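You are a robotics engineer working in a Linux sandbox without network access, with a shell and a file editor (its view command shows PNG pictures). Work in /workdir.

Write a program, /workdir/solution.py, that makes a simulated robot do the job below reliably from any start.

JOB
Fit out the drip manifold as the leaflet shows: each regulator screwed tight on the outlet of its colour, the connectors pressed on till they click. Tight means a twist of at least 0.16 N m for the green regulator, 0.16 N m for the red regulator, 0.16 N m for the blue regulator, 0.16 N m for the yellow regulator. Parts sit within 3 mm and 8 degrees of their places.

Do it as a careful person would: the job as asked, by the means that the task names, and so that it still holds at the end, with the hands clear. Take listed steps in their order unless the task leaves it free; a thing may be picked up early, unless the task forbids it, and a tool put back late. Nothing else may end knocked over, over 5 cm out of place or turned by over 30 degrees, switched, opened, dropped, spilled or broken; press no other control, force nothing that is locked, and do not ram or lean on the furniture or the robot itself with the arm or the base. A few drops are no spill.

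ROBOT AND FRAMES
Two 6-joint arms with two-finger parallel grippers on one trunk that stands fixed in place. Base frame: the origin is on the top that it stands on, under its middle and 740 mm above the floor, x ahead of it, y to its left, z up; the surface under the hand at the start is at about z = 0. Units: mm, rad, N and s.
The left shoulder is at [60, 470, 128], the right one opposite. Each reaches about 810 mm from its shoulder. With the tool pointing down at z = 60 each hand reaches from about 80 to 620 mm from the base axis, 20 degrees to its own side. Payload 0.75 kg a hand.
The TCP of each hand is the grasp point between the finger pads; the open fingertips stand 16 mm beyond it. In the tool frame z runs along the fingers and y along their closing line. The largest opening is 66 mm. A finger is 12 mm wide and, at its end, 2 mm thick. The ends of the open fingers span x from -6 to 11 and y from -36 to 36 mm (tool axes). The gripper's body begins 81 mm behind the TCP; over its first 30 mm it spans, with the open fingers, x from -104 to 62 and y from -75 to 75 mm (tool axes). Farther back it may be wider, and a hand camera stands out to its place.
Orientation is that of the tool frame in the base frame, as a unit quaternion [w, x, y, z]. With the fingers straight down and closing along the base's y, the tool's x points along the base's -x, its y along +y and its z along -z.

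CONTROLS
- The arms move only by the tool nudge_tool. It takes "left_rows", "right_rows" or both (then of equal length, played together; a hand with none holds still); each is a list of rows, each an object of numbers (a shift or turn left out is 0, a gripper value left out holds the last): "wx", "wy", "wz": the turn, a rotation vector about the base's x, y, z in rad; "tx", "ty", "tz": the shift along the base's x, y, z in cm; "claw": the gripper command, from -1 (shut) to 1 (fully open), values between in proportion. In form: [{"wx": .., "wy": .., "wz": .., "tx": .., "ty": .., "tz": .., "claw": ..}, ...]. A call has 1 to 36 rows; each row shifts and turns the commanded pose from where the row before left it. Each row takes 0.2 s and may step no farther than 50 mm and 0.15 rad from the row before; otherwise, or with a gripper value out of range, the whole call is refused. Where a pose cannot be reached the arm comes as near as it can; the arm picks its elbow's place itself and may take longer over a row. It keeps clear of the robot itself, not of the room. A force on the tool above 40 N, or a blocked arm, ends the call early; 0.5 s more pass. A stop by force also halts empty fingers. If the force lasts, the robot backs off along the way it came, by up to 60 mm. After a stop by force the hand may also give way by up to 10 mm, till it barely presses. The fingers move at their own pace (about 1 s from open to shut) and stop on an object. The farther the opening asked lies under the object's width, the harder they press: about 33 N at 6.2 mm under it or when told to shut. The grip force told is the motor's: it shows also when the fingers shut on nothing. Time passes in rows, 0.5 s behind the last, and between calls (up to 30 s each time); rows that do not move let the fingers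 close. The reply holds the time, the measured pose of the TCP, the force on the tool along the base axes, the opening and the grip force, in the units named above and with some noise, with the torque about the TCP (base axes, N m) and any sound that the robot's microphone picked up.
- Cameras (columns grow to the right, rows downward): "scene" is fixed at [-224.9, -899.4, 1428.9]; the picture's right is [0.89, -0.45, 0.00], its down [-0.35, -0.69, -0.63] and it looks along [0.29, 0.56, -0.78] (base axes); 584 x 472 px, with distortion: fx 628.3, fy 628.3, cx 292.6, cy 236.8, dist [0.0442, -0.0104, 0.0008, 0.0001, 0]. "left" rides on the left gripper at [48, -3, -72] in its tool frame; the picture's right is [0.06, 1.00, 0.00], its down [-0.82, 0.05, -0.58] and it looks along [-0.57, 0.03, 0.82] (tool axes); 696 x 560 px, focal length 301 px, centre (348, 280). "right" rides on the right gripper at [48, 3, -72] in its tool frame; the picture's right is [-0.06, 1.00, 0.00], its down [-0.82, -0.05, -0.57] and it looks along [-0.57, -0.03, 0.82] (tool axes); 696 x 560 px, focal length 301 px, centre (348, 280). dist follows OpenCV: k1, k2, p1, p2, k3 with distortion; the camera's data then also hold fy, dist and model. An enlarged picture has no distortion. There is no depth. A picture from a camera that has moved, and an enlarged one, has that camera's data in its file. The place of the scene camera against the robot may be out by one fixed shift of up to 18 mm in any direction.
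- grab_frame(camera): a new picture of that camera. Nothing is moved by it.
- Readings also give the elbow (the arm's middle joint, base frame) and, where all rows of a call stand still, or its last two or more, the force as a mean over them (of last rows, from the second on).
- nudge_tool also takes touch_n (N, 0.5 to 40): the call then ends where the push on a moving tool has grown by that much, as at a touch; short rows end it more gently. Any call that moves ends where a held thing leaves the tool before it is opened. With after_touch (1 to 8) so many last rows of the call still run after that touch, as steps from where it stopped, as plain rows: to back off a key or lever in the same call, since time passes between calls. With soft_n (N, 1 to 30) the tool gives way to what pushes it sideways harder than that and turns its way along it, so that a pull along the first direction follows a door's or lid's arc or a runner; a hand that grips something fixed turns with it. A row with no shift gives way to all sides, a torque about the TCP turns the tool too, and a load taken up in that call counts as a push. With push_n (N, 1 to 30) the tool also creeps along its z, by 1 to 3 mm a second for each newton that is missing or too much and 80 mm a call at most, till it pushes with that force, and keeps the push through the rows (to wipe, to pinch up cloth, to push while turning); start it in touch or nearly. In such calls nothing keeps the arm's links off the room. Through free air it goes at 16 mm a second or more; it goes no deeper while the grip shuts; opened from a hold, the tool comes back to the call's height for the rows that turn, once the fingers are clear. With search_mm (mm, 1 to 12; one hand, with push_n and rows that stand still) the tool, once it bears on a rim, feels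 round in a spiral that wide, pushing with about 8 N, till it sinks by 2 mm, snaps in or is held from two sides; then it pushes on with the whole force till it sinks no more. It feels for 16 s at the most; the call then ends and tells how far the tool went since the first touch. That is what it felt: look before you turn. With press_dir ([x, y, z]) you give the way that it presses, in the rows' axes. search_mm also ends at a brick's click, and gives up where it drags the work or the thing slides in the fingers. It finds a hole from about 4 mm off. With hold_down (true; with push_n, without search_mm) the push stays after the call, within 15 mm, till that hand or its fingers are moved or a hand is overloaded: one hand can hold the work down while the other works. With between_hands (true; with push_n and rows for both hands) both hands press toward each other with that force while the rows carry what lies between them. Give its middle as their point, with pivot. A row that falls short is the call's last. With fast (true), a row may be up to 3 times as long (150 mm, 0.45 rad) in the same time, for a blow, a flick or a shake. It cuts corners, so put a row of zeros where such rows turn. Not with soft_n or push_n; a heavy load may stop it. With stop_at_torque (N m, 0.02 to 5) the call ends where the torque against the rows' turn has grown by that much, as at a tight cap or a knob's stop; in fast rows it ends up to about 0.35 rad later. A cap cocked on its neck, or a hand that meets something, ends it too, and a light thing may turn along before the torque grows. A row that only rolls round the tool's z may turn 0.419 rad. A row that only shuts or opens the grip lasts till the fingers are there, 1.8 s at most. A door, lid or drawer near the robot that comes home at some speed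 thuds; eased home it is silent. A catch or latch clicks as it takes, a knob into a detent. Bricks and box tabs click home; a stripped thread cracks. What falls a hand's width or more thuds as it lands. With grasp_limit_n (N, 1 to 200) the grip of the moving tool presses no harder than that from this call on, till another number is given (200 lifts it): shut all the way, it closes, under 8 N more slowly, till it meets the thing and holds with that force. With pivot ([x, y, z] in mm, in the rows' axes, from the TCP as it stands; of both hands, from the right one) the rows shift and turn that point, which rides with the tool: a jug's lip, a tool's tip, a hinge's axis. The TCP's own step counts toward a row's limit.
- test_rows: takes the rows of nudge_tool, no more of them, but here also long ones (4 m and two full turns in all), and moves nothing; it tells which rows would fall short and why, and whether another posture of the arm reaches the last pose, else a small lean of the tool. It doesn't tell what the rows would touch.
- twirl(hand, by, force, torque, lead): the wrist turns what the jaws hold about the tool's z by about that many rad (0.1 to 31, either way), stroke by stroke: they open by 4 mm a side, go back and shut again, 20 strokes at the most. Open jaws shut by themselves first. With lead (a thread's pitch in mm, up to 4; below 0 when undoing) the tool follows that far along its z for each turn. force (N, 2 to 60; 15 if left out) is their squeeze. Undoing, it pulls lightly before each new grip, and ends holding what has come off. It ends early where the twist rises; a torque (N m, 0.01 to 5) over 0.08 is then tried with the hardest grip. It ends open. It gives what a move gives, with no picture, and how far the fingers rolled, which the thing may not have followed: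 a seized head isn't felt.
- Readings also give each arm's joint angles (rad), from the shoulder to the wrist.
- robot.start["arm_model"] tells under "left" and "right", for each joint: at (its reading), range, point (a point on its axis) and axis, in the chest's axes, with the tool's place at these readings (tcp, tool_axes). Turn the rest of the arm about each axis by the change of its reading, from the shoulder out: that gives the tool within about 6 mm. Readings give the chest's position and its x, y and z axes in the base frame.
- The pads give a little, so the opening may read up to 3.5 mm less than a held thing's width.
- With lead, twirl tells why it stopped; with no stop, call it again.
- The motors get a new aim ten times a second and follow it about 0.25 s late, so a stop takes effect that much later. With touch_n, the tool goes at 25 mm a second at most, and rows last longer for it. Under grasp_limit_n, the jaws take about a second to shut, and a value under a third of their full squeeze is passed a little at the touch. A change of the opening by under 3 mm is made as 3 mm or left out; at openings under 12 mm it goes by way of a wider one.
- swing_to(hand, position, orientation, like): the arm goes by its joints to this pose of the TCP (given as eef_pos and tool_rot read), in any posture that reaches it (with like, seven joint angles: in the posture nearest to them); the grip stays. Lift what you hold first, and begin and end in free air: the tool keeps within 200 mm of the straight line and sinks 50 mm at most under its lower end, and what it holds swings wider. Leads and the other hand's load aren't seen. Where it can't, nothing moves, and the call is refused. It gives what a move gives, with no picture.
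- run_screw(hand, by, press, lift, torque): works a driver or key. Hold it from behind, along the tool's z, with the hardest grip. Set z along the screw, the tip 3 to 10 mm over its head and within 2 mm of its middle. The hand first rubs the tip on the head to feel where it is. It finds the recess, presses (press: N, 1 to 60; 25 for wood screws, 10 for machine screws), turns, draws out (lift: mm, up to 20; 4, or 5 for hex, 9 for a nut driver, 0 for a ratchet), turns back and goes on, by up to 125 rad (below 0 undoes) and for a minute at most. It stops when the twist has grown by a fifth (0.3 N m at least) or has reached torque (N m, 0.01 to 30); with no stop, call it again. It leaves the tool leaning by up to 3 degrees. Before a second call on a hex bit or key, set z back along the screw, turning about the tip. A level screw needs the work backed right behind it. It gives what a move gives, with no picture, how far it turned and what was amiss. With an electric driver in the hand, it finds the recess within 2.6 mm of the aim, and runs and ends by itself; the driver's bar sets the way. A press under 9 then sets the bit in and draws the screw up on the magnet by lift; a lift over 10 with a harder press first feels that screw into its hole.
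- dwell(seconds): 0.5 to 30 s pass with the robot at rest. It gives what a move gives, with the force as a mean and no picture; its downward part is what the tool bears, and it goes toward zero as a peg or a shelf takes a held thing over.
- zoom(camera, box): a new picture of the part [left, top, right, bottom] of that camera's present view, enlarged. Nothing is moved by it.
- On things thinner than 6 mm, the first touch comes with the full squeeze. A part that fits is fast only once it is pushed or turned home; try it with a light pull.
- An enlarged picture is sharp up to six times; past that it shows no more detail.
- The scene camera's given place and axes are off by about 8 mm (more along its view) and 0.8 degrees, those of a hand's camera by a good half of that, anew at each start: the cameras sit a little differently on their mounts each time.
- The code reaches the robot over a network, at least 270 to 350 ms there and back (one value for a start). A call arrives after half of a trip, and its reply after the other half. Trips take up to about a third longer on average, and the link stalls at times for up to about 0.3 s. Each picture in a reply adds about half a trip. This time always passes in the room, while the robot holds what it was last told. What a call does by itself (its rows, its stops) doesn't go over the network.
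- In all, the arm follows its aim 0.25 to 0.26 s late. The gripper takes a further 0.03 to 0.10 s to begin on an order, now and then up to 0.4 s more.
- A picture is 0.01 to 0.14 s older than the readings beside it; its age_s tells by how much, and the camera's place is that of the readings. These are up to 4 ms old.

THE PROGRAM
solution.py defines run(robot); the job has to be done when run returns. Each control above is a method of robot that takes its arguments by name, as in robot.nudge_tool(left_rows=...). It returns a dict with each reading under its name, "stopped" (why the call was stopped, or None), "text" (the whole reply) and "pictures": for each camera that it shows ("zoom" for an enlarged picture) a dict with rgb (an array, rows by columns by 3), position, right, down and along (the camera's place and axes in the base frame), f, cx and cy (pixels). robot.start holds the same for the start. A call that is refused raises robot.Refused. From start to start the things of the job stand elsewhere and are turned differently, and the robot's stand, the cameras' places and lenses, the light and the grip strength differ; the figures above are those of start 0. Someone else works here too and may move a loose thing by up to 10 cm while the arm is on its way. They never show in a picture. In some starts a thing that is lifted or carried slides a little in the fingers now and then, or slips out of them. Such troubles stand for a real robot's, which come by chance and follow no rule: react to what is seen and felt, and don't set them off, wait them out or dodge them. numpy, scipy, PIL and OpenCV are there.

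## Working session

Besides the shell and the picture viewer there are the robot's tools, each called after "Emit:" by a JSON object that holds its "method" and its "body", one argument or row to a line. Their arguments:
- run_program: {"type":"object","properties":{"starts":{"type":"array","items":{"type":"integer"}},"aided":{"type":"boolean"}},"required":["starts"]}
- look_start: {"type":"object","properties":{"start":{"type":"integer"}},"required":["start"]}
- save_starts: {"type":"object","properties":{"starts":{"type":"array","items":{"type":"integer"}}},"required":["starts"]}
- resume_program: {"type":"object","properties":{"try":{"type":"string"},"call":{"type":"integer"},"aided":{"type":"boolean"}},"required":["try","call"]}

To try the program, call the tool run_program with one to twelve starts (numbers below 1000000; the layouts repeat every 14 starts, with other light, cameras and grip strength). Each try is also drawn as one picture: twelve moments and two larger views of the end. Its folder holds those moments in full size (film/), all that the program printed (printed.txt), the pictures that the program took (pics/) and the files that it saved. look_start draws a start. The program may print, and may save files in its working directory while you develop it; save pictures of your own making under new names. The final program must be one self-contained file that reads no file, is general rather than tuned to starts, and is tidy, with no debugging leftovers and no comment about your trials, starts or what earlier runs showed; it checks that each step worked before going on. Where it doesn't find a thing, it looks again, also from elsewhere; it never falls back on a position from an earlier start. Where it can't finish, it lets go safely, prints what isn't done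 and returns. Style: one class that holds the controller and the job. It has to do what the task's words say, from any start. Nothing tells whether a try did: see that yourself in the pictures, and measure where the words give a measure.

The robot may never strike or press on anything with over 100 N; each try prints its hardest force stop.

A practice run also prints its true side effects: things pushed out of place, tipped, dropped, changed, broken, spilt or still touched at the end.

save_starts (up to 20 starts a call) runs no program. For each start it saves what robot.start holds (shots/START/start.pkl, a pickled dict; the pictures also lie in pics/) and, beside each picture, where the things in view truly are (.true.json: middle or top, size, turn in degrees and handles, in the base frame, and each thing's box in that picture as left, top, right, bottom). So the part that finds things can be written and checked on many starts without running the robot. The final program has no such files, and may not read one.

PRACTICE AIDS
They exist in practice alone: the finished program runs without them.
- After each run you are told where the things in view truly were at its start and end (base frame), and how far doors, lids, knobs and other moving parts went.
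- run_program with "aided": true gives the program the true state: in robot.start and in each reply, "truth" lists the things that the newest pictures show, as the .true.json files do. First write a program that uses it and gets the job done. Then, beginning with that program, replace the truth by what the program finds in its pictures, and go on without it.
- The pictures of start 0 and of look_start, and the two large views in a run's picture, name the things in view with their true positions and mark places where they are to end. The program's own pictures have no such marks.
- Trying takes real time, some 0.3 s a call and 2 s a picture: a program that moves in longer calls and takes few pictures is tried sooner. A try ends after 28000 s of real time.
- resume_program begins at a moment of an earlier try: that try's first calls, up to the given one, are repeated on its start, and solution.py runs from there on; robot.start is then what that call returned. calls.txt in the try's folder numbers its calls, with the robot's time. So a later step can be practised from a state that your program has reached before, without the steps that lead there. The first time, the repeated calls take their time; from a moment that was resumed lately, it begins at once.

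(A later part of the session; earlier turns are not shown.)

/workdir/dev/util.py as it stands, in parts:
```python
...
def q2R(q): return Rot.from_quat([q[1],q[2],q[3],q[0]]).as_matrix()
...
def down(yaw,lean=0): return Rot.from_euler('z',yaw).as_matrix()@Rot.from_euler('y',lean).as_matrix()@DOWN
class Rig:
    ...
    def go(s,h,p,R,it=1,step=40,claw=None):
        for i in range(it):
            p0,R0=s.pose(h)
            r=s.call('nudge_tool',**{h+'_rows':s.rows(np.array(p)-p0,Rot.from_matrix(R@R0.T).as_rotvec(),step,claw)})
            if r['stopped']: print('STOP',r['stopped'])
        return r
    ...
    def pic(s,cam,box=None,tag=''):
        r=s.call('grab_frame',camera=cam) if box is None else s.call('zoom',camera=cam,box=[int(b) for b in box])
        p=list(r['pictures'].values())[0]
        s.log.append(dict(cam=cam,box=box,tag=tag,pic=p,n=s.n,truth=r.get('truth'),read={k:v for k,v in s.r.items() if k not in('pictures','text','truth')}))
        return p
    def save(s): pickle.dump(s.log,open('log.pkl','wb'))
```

```bash
cd /workdir; cat > dev/mont.py <<'E'
import numpy as np, cv2
def mont(ims,cols,path,w=None,labels=None):
    out=[]
    for k,i in enumerate(ims):
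        if w: i=cv2.resize(i,(w,int(w*560/696)),interpolation=cv2.INTER_AREA)
        i=np.ascontiguousarray(i).copy()
        if labels: cv2.putText(i,str(labels[k]),(4,16),0,0.55,(255,255,255),3); cv2.putText(i,str(labels[k]),(4,16),0,0.55,(0,0,0),1)
        out.append(i)
    H=max(i.shape[0] for i in out); W=max(i.shape[1] for i in out)
    M=np.zeros((H*((len(out)+cols-1)//cols),W*cols,3),np.uint8)
    for k,i in enumerate(out): M[(k//cols)*H:(k//cols)*H+i.shape[0],(k%cols)*W:(k%cols)*W+i.shape[1]]=i
    cv2.imwrite(path,M[...,::-1])
E
python3 -c "
import sys,pickle; sys.path.insert(0,'dev')
from mont import *
L=pickle.load(open('runs/004_start0/log.pkl','rb'))
V=[l for l in L if l['cam']=='left' and l['tag']=='view']
mont([l['pic']['rgb'] for l in V[:16]],4,'pics/a.png',460,list(range(16)))
V=[l for l in L if l['cam']=='left' and l['tag']!='view']
mont([l['pic']['rgb'] for l in V],4,'pics/b.png',460)
print([ (l['pic']['f'],l['pic']['cx'],l['pic']['cy'],l['pic']['along']) for l in V[:2]])
"
```

```text
[(300.8, 348.0, 280.0, array([ 0.584 ,  0.0612, -0.8095])), (698.0, 343.4, 349.6, array([ 0.584 ,  0.0611, -0.8095]))]
```

View /workdir/pics/a.png

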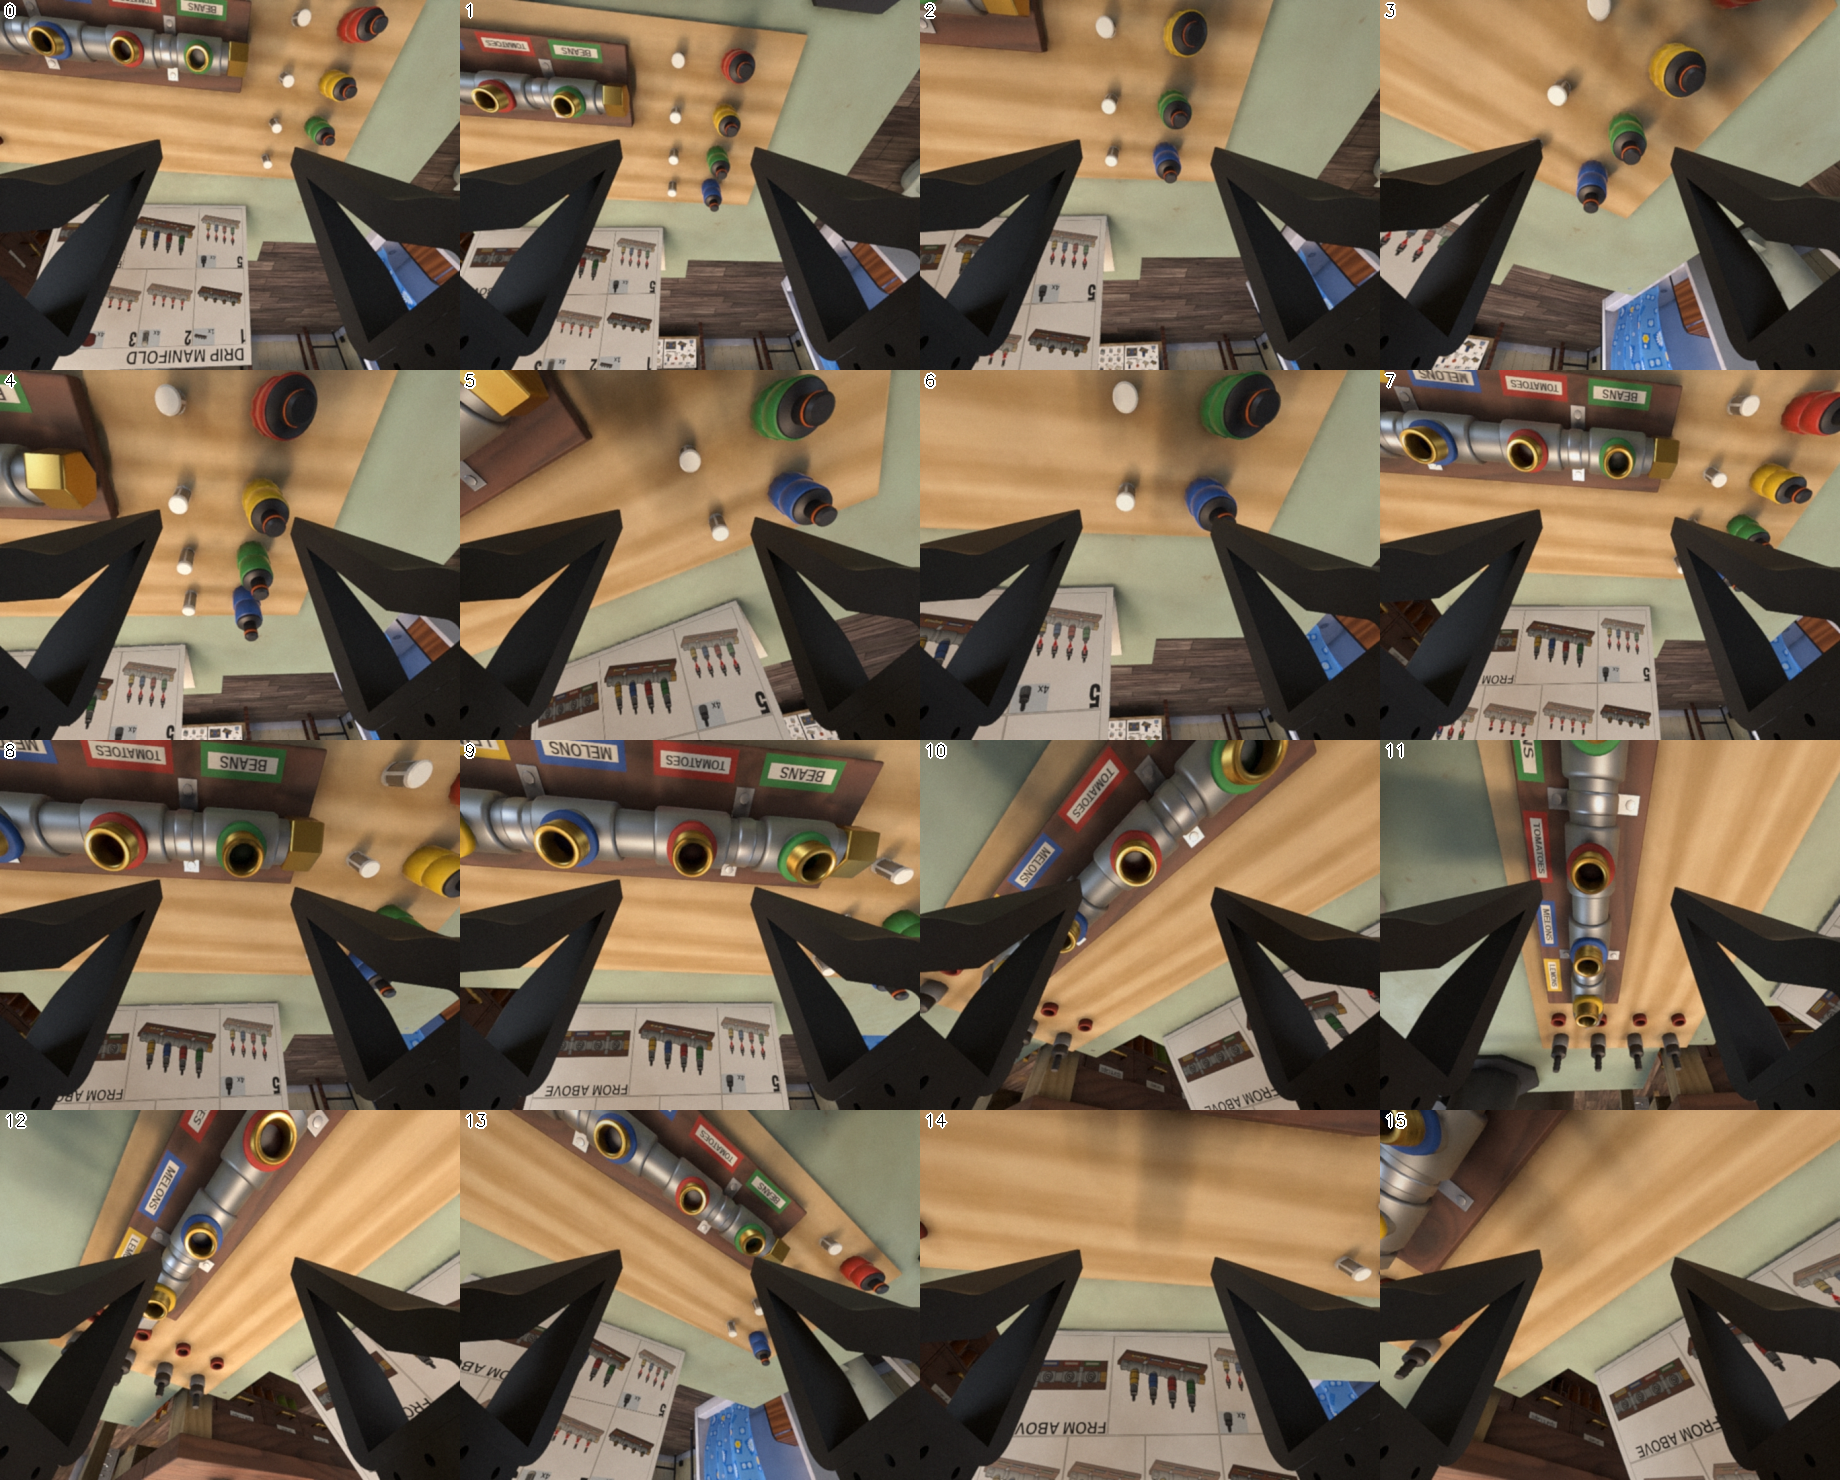

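View /workdir/pics/b.png

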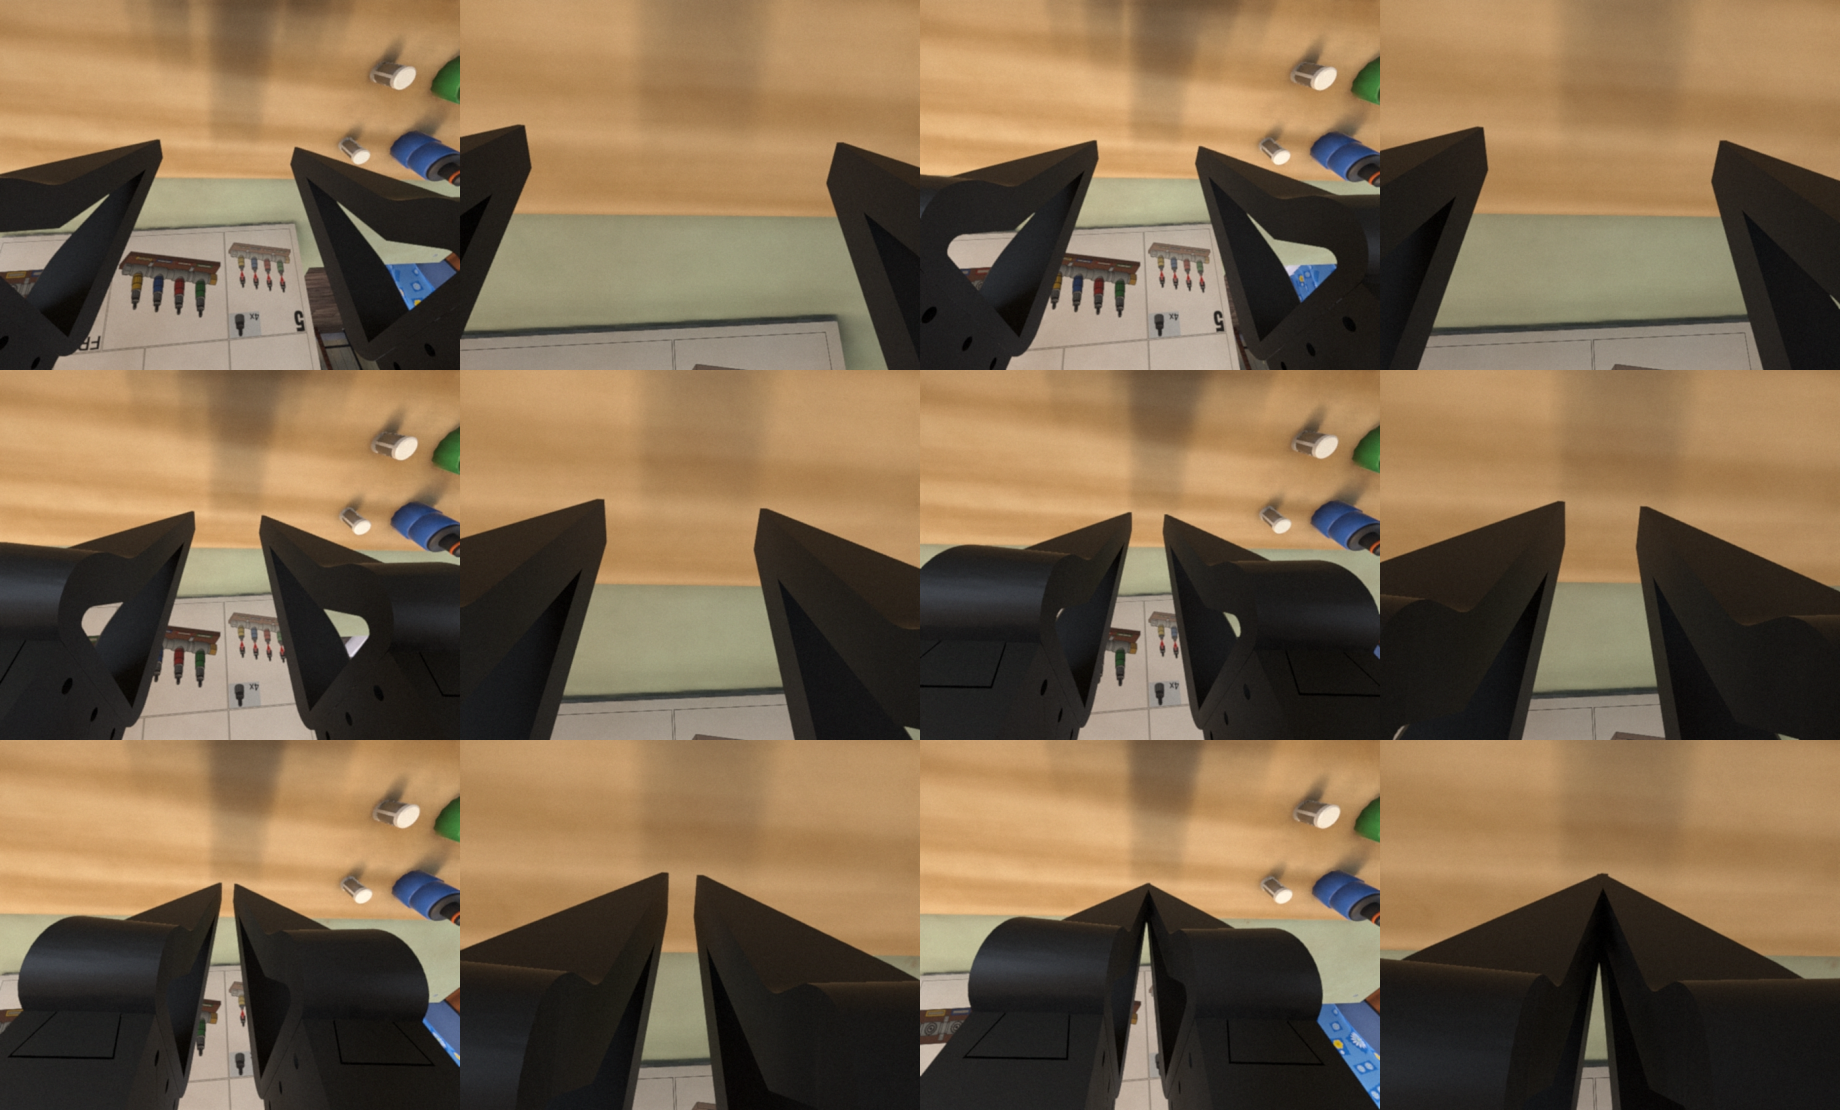

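```bash
cd /workdir; cat > solution.py <<'E'
import sys; sys.path.insert(0,'/workdir/dev')
from util import *
def proj(p,X):
    d=np.array(X)-p['position']; z=d@p['along']
    return np.array([p['cx']+p['f']*(d@p['right'])/z,p['cy']+p['f']*(d@p['down'])/z])
def zbox(c,k,W,H):
    w,h=W/k,H/k
    l=np.clip(c[0]-w/2,0,W-w); t=np.clip(c[1]-h/2,0,H-h)
    return [l,t,l+w,t+h]
def run(robot):
    g=Rig(robot)
    T=robot.start['truth']
    y0=[t for t in T if 'gauze' in t['name']][0]['centre'][1]-245
    g.go('left',[330,420,330],down(0)); g.go('right',[480,-440,330],down(0))
    p=g.pic('scene')
    for X in ([230,245+y0,25],[300,320+y0,44],[230,320+y0,44],[230,-240+y0,15],[300,-305+y0,38],[285,112+y0,75],[285,37+y0,75],[285,-37+y0,75],[285,-112+y0,75]):
        g.pic('scene',zbox(proj(p,X),6,584,472),tag='z')
    for h,X,yaw in (('left',[300,245+y0,25],-1.2),('left',[440,320+y0,44],-0.3),('left',[230,320+y0,44],-1.57),('left',[285,112+y0,80],-1.57),('right',[440,-240+y0,15],0.3),('right',[230,-305+y0,38],1.57),('right',[285,-112+y0,80],1.57)):
        for dist,up in ((50,75),(0,55)):
            P=np.array(X)+[-dist*np.cos(yaw),-dist*np.sin(yaw),up]
            P[2]=max(P[2],112)
            g.go(h,[P[0],P[1],200],down(yaw)); g.go(h,P,down(yaw),it=2)
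            p=g.pic(h,tag='near'); g.pic(h,zbox(proj(p,X),3.5,696,560),tag='nearz')
        g.go(h,[P[0],P[1],200],down(yaw))
        if X[0]==285: g.go(h,[330,420*np.sign(-yaw),300],down(0))
    g.go('right',[400,-50+y0,200],down(0))
    p=g.pic('right',tag='leaf')
    for b in ([240,330,356,423],[340,330,456,423],[240,420,356,513],[340,420,456,513]):
        g.pic('right',b,tag='leafz')
    g.save()
E
```

```text
(no output)
```

Emit:
{"method": "run_program", "body": {
  "starts": [8,5],
  "aided": true
}}

```text
start 8: the program ran to its end; ended at 105 s after 97 calls; force stops 0; side effects: none; picture: runs/005_start8/film.png
truly, at the start (base frame, mm): gauze strainer middle [230.0, 215.0, 25.0], turned -90.0 degrees; sealing collar middle [230.0, -270.0, 15.0], turned -90.0 degrees; gauze strainer middle [300.0, 215.0, 25.0], turned -90.0 degrees; sealing collar middle [300.0, -270.0, 15.0], turned -90.0 degrees; gauze strainer middle [370.0, 215.0, 25.0], turned -90.0 degrees; sealing collar middle [370.0, -270.0, 15.0], turned -90.0 degrees; gauze strainer middle [440.0, 215.0, 25.0], turned -90.0 degrees; sealing collar middle [440.0, -270.0, 15.0], turned -90.0 degrees; green regulator middle [370.0, 290.0, 44.0], turned -90.0 degrees; red regulator middle [230.0, 290.0, 44.0], turned -90.0 degrees; blue regulator middle [440.0, 290.0, 44.0], turned -90.0 degrees; yellow regulator middle [300.0, 290.0, 44.0], turned -90.0 degrees; hose connector middle [230.0, -335.0, 38.0], turned -90.0 degrees; hose connector middle [300.0, -335.0, 38.0], turned -90.0 degrees; hose connector middle [370.0, -335.0, 38.0], turned -90.0 degrees; hose connector middle [440.0, -335.0, 38.0], turned -90.0 degrees
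truly, at the end (base frame, mm): gauze strainer middle [230.0, 215.0, 25.0], turned -90.0 degrees; sealing collar middle [230.0, -270.0, 15.0], turned -90.0 degrees; gauze strainer middle [300.0, 215.0, 25.0], turned -90.0 degrees; sealing collar middle [300.0, -270.0, 15.0], turned -90.0 degrees; gauze strainer middle [370.0, 215.0, 25.0], turned -90.0 degrees; sealing collar middle [370.0, -270.0, 15.0], turned -90.0 degrees; gauze strainer middle [440.0, 215.0, 25.0], turned -90.0 degrees; sealing collar middle [440.0, -270.0, 15.0], turned -90.0 degrees; green regulator middle [370.0, 290.0, 44.0], turned -90.0 degrees; red regulator middle [230.0, 290.0, 44.0], turned -90.0 degrees; blue regulator middle [440.0, 290.0, 44.0], turned -90.0 degrees; yellow regulator middle [300.0, 290.0, 44.0], turned -90.0 degrees; hose connector middle [230.0, -335.0, 38.0], turned -90.0 degrees; hose connector middle [300.0, -335.0, 38.0], turned -90.0 degrees; hose connector middle [370.0, -335.0, 38.0], turned -90.0 degrees; hose connector middle [440.0, -335.0, 38.0], turned -90.0 degrees

start 5: the program ran to its end; ended at 116 s after 97 calls; force stops 0; side effects: none; picture: runs/005_start5/film.png
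truly, at the start (base frame, mm): gauze strainer middle [230.0, 265.0, 25.0], turned -90.0 degrees; sealing collar middle [230.0, -220.0, 15.0], turned -90.0 degrees; gauze strainer middle [300.0, 265.0, 25.0], turned -90.0 degrees; sealing collar middle [300.0, -220.0, 15.0], turned -90.0 degrees; gauze strainer middle [370.0, 265.0, 25.0], turned -90.0 degrees; sealing collar middle [370.0, -220.0, 15.0], turned -90.0 degrees; gauze strainer middle [440.0, 265.0, 25.0], turned -90.0 degrees; sealing collar middle [440.0, -220.0, 15.0], turned -90.0 degrees; green regulator middle [370.0, 340.0, 44.0], turned -90.0 degrees; red regulator middle [230.0, 340.0, 44.0], turned -90.0 degrees; blue regulator middle [440.0, 340.0, 44.0], turned -90.0 degrees; yellow regulator middle [300.0, 340.0, 44.0], turned -90.0 degrees; hose connector middle [230.0, -285.0, 38.0], turned -90.0 degrees; hose connector middle [300.0, -285.0, 38.0], turned -90.0 degrees; hose connector middle [370.0, -285.0, 38.0], turned -90.0 degrees; hose connector middle [440.0, -285.0, 38.0], turned -90.0 degrees
truly, at the end (base frame, mm): gauze strainer middle [230.0, 265.0, 25.0], turned -90.0 degrees; sealing collar middle [230.0, -220.0, 15.0], turned -90.0 degrees; gauze strainer middle [300.0, 265.0, 25.0], turned -90.0 degrees; sealing collar middle [300.0, -220.0, 15.0], turned -90.0 degrees; sealing collar middle [370.0, -220.0, 15.0], turned -90.0 degrees; gauze strainer middle [440.0, 265.0, 25.0], turned -90.0 degrees; sealing collar middle [440.0, -220.0, 15.0], turned -90.0 degrees; green regulator middle [370.0, 340.0, 44.0], turned -90.0 degrees; red regulator middle [230.0, 340.0, 44.0], turned -90.0 degrees; yellow regulator middle [300.0, 340.0, 44.0], turned -90.0 degrees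; hose connector middle [271.0, -248.0, 38.0], turned -90.0 degrees; hose connector middle [300.0, -285.0, 38.0], turned -90.0 degrees; hose connector middle [370.0, -285.0, 38.0], turned -90.0 degrees; hose connector middle [440.0, -285.0, 38.0], turned -90.0 degrees; drip manifold middle [273.0, 20.0, 50.0], turned -90.0 degrees; manifold board middle [340.0, 50.0, 5.0], turned -90.0 degrees
```

```bash
cd /workdir; python3 -c "
import sys,pickle; sys.path.insert(0,'dev')
from mont import *
L=pickle.load(open('runs/005_start8/log.pkl','rb'))
V=[l for l in L if l['tag']=='z']
mont([l['pic']['rgb'] for l in V],3,'pics/a.png',None,list(range(16)))
V=[l for l in L if l['tag']=='nearz']+[l for l in L if l['tag']=='leafz'][2:]
mont([l['pic']['rgb'] for l in V],4,'pics/b.png',480,list(range(16)))
"
```

```text
(no output)
```

View /workdir/pics/a.png

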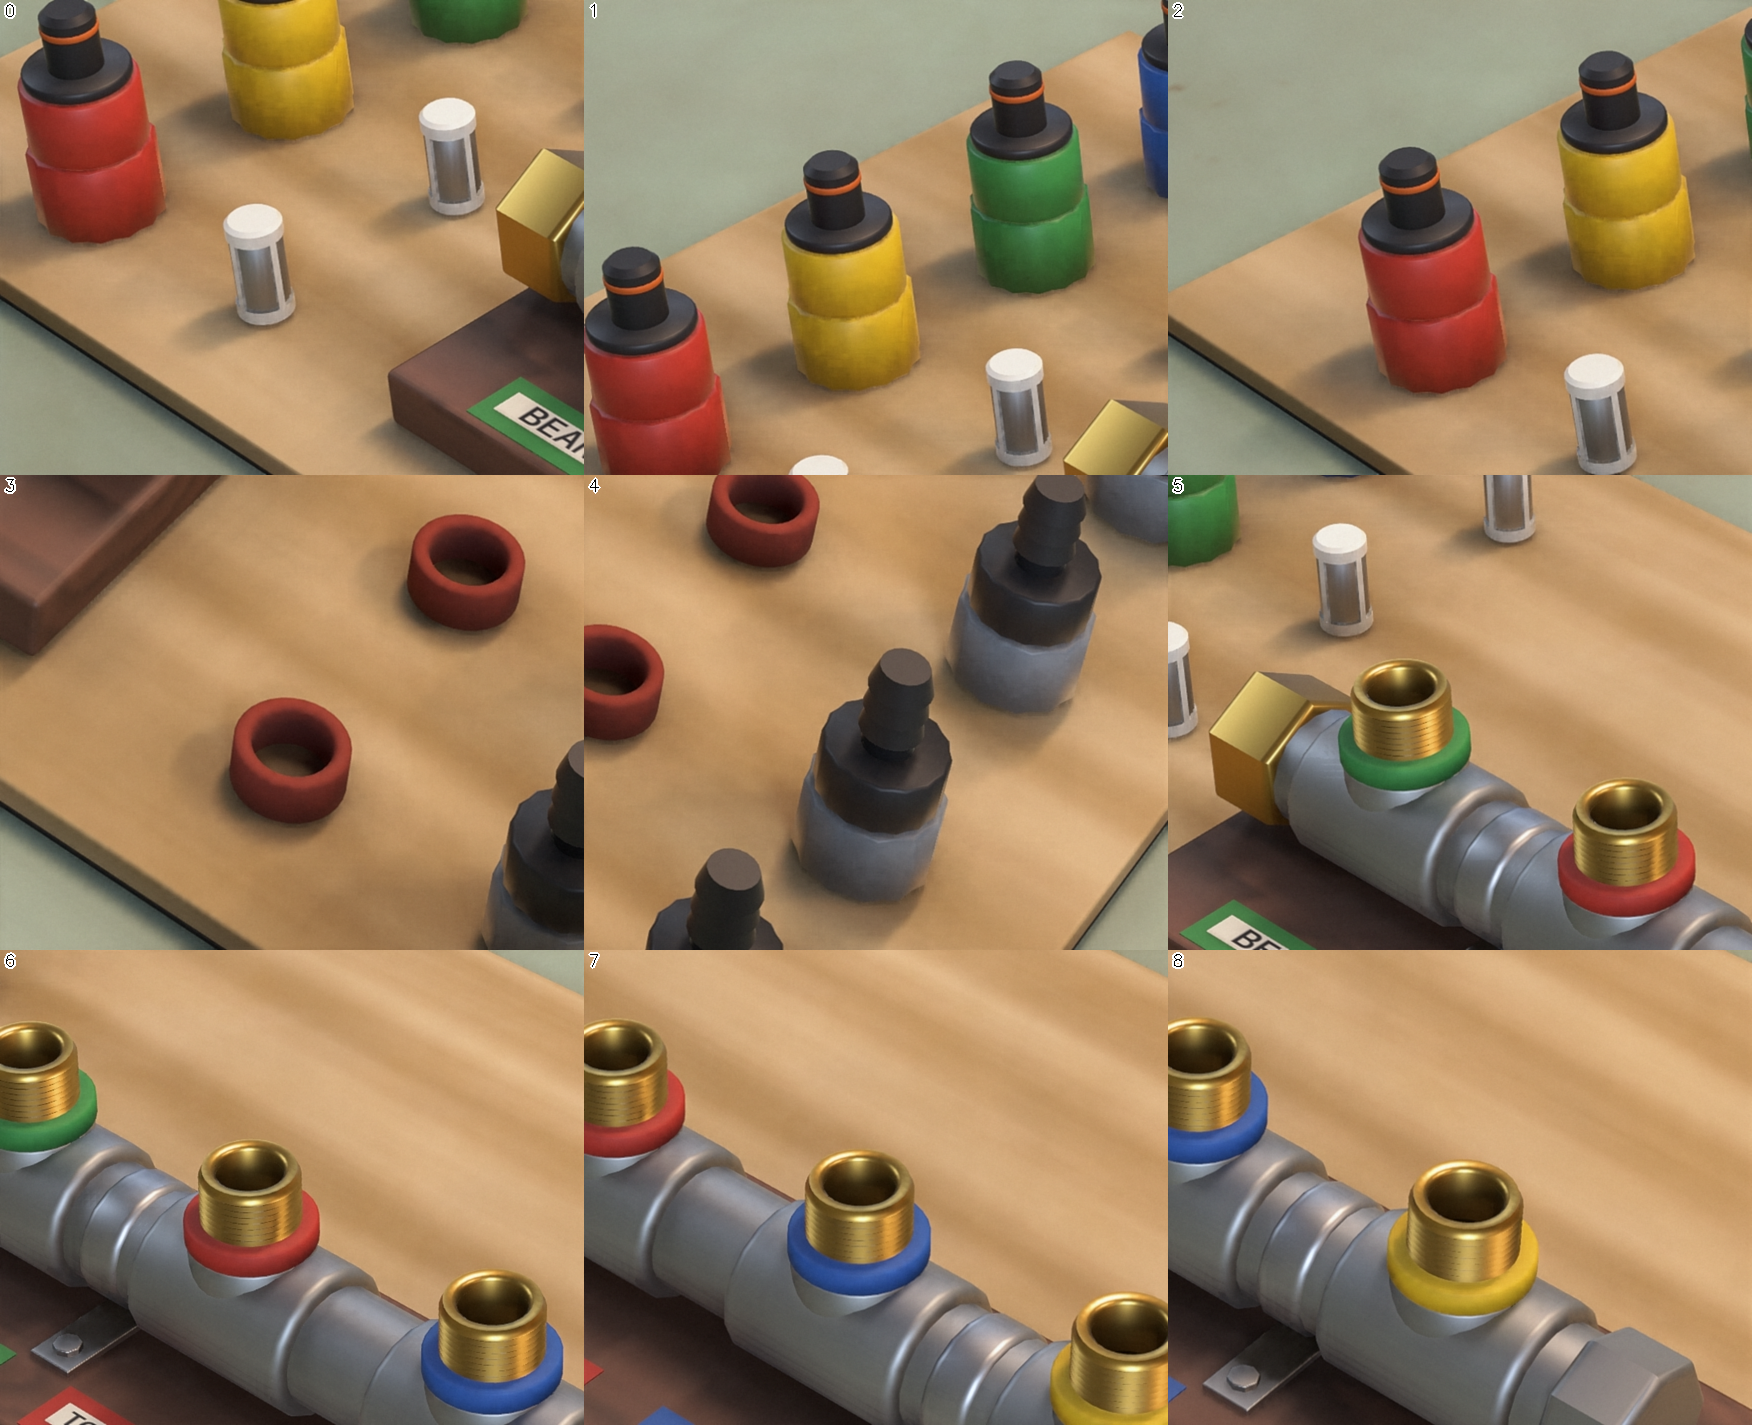

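View /workdir/pics/b.png

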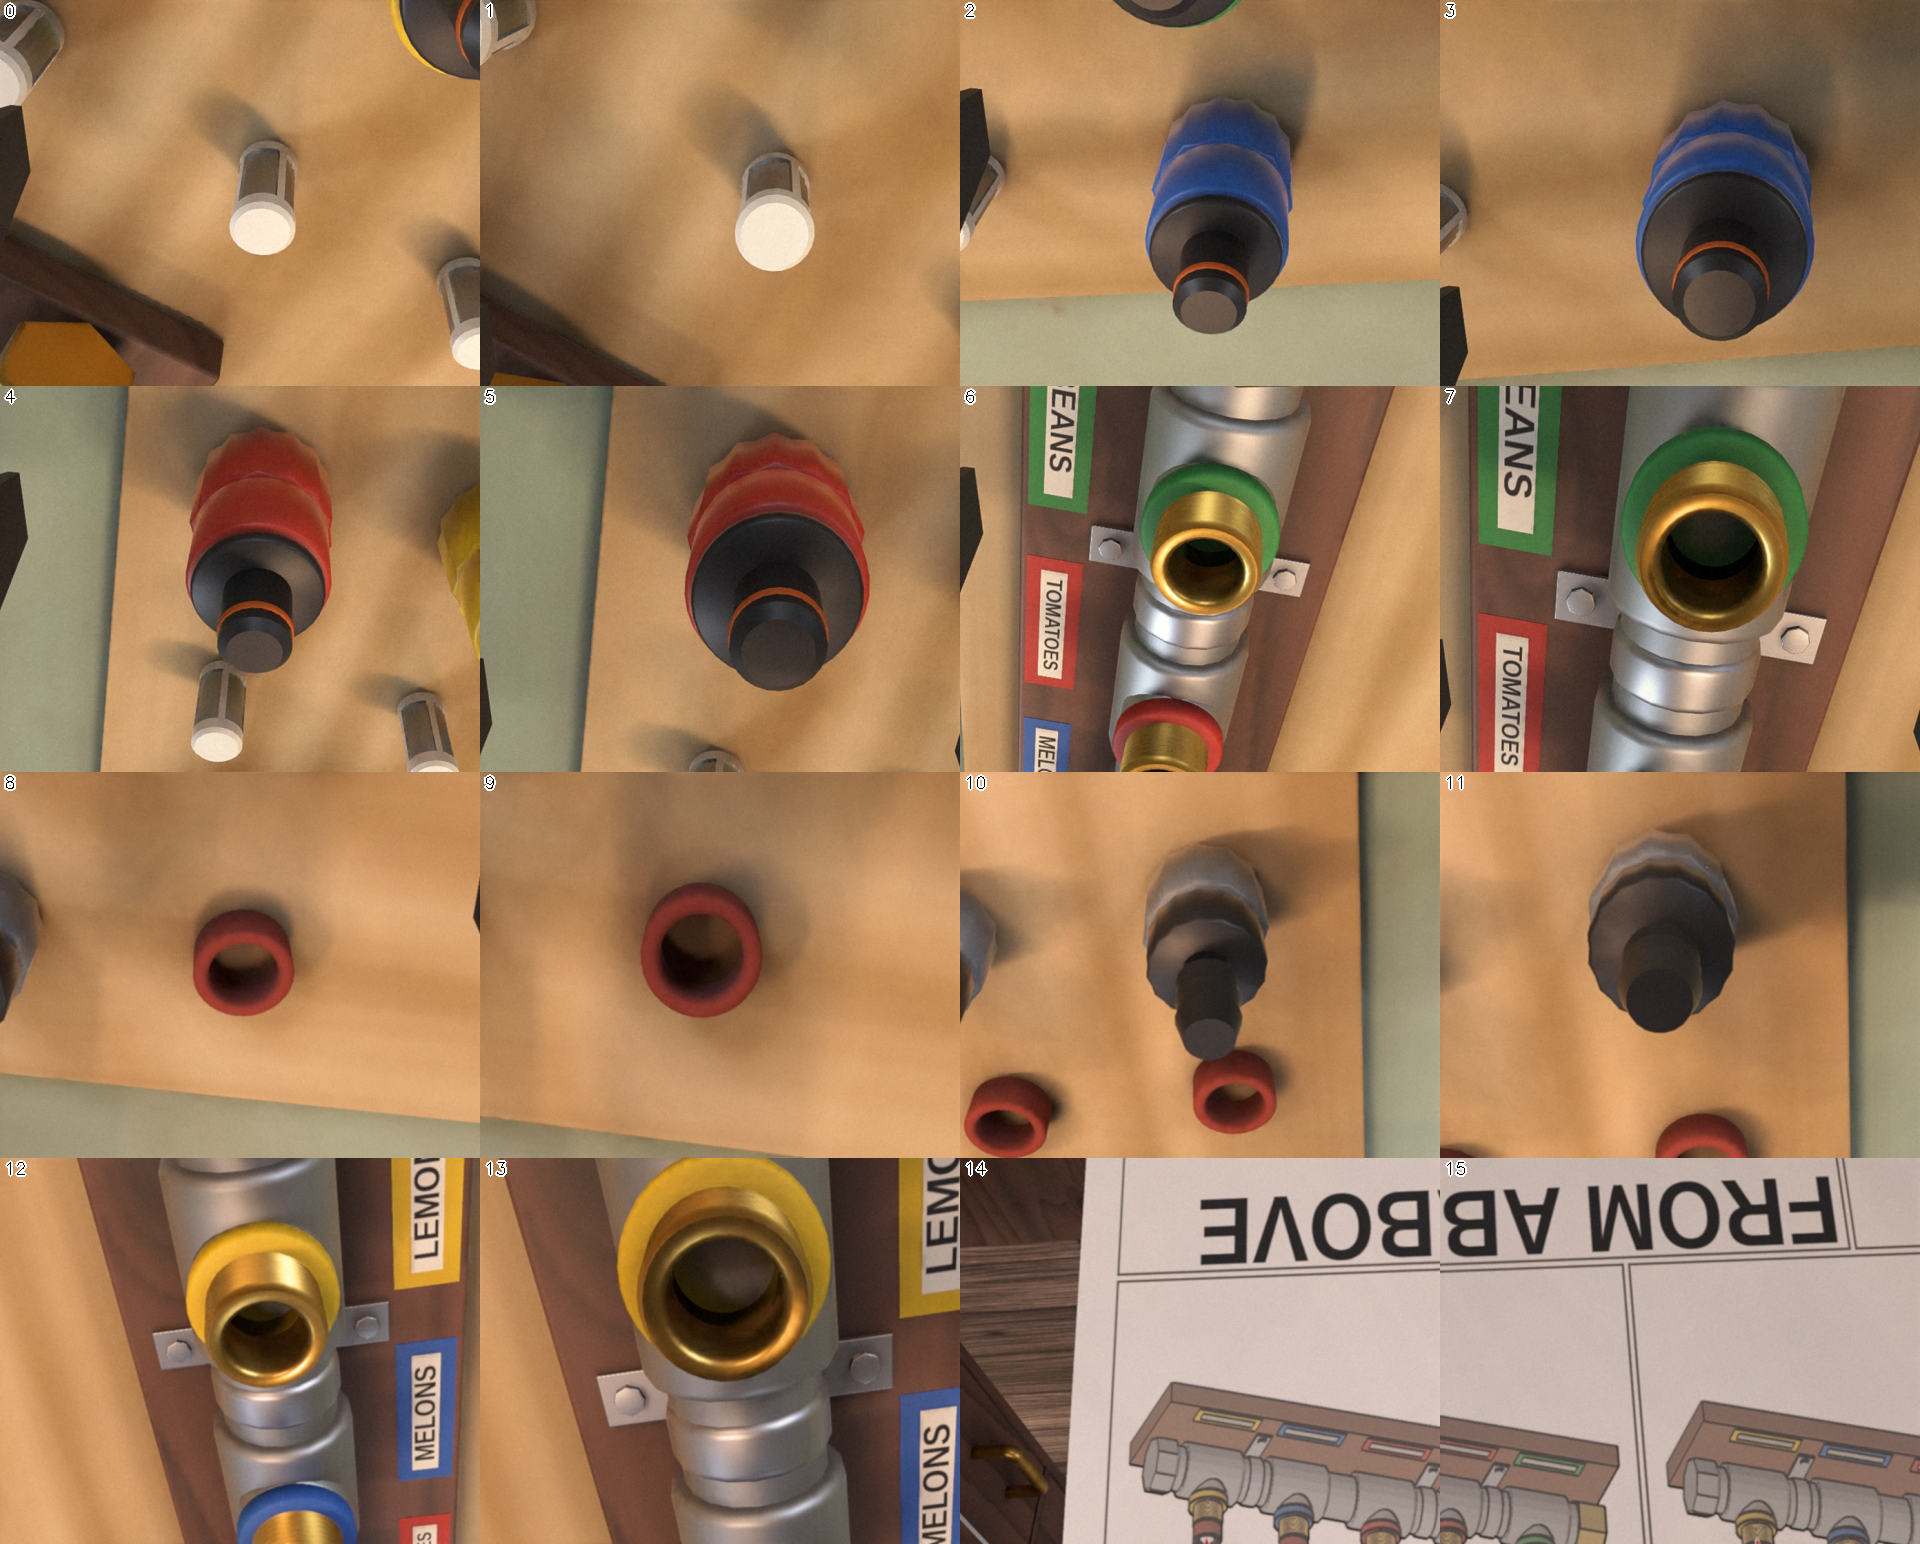

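```bash
cd /workdir; python3 -c "
import sys,pickle; sys.path.insert(0,'dev')
from mont import *
L=pickle.load(open('runs/004_start0/log.pkl','rb'))
V=[l for l in L if l['cam']=='right' and l['tag']!='view']
g=lambda i:(np.clip(i/90.,0,1)**0.8*255).astype(np.uint8)
mont([g(V[k]['pic']['rgb']) for k in (0,1,4,7)],2,'pics/a.png')
from util import *
for s in range(14):
    st=pickle.load(open(f'shots/{s}/start.pkl','rb'))
    for h in ('left','right'):
        p=st['pictures'][h]; R=q2R(st[h+'_tool_rot'])
        print(s,h,np.round(R.T@(p['position']-np.array(st[h+'_eef_pos'])),1),np.round(R.T@p['along'],3),np.round(R.T@p['right'],3))
" | head -12
```

```text
0 left [ 48.1  -3.7 -72.6] [-0.573  0.036  0.819] [ 0.06   0.998 -0.002]
0 right [ 46.8   3.4 -71. ] [-0.573 -0.034  0.819] [-0.061  0.998 -0.002]
1 left [ 48.3  -2.6 -72.4] [-0.573  0.033  0.819] [0.059 0.998 0.001]
1 right [ 46.5   2.4 -71.1] [-0.573 -0.036  0.819] [-0.06   0.998  0.002]
2 left [ 48.8  -1.8 -72.8] [-0.573  0.036  0.819] [ 0.061  0.998 -0.001]
2 right [ 46.9   2.  -70.8] [-0.573 -0.035  0.819] [-0.06   0.998  0.001]
3 left [ 49.2  -2.7 -73.1] [-0.573  0.036  0.819] [ 0.062  0.998 -0.   ]
3 right [ 46.5   2.6 -70.9] [-0.574 -0.035  0.818] [-0.06   0.998  0.   ]
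4 left [ 47.3  -1.5 -73.1] [-0.573  0.035  0.819] [ 0.059  0.998 -0.001]
4 right [ 48.    1.6 -70.8] [-0.572 -0.034  0.819] [-0.061  0.998 -0.001]
5 left [ 48.   -2.  -72.7] [-0.575  0.036  0.818] [ 0.061  0.998 -0.001]
5 right [ 47.7   2.1 -70.9] [-0.576 -0.034  0.816] [-0.06   0.998 -0.001]
```

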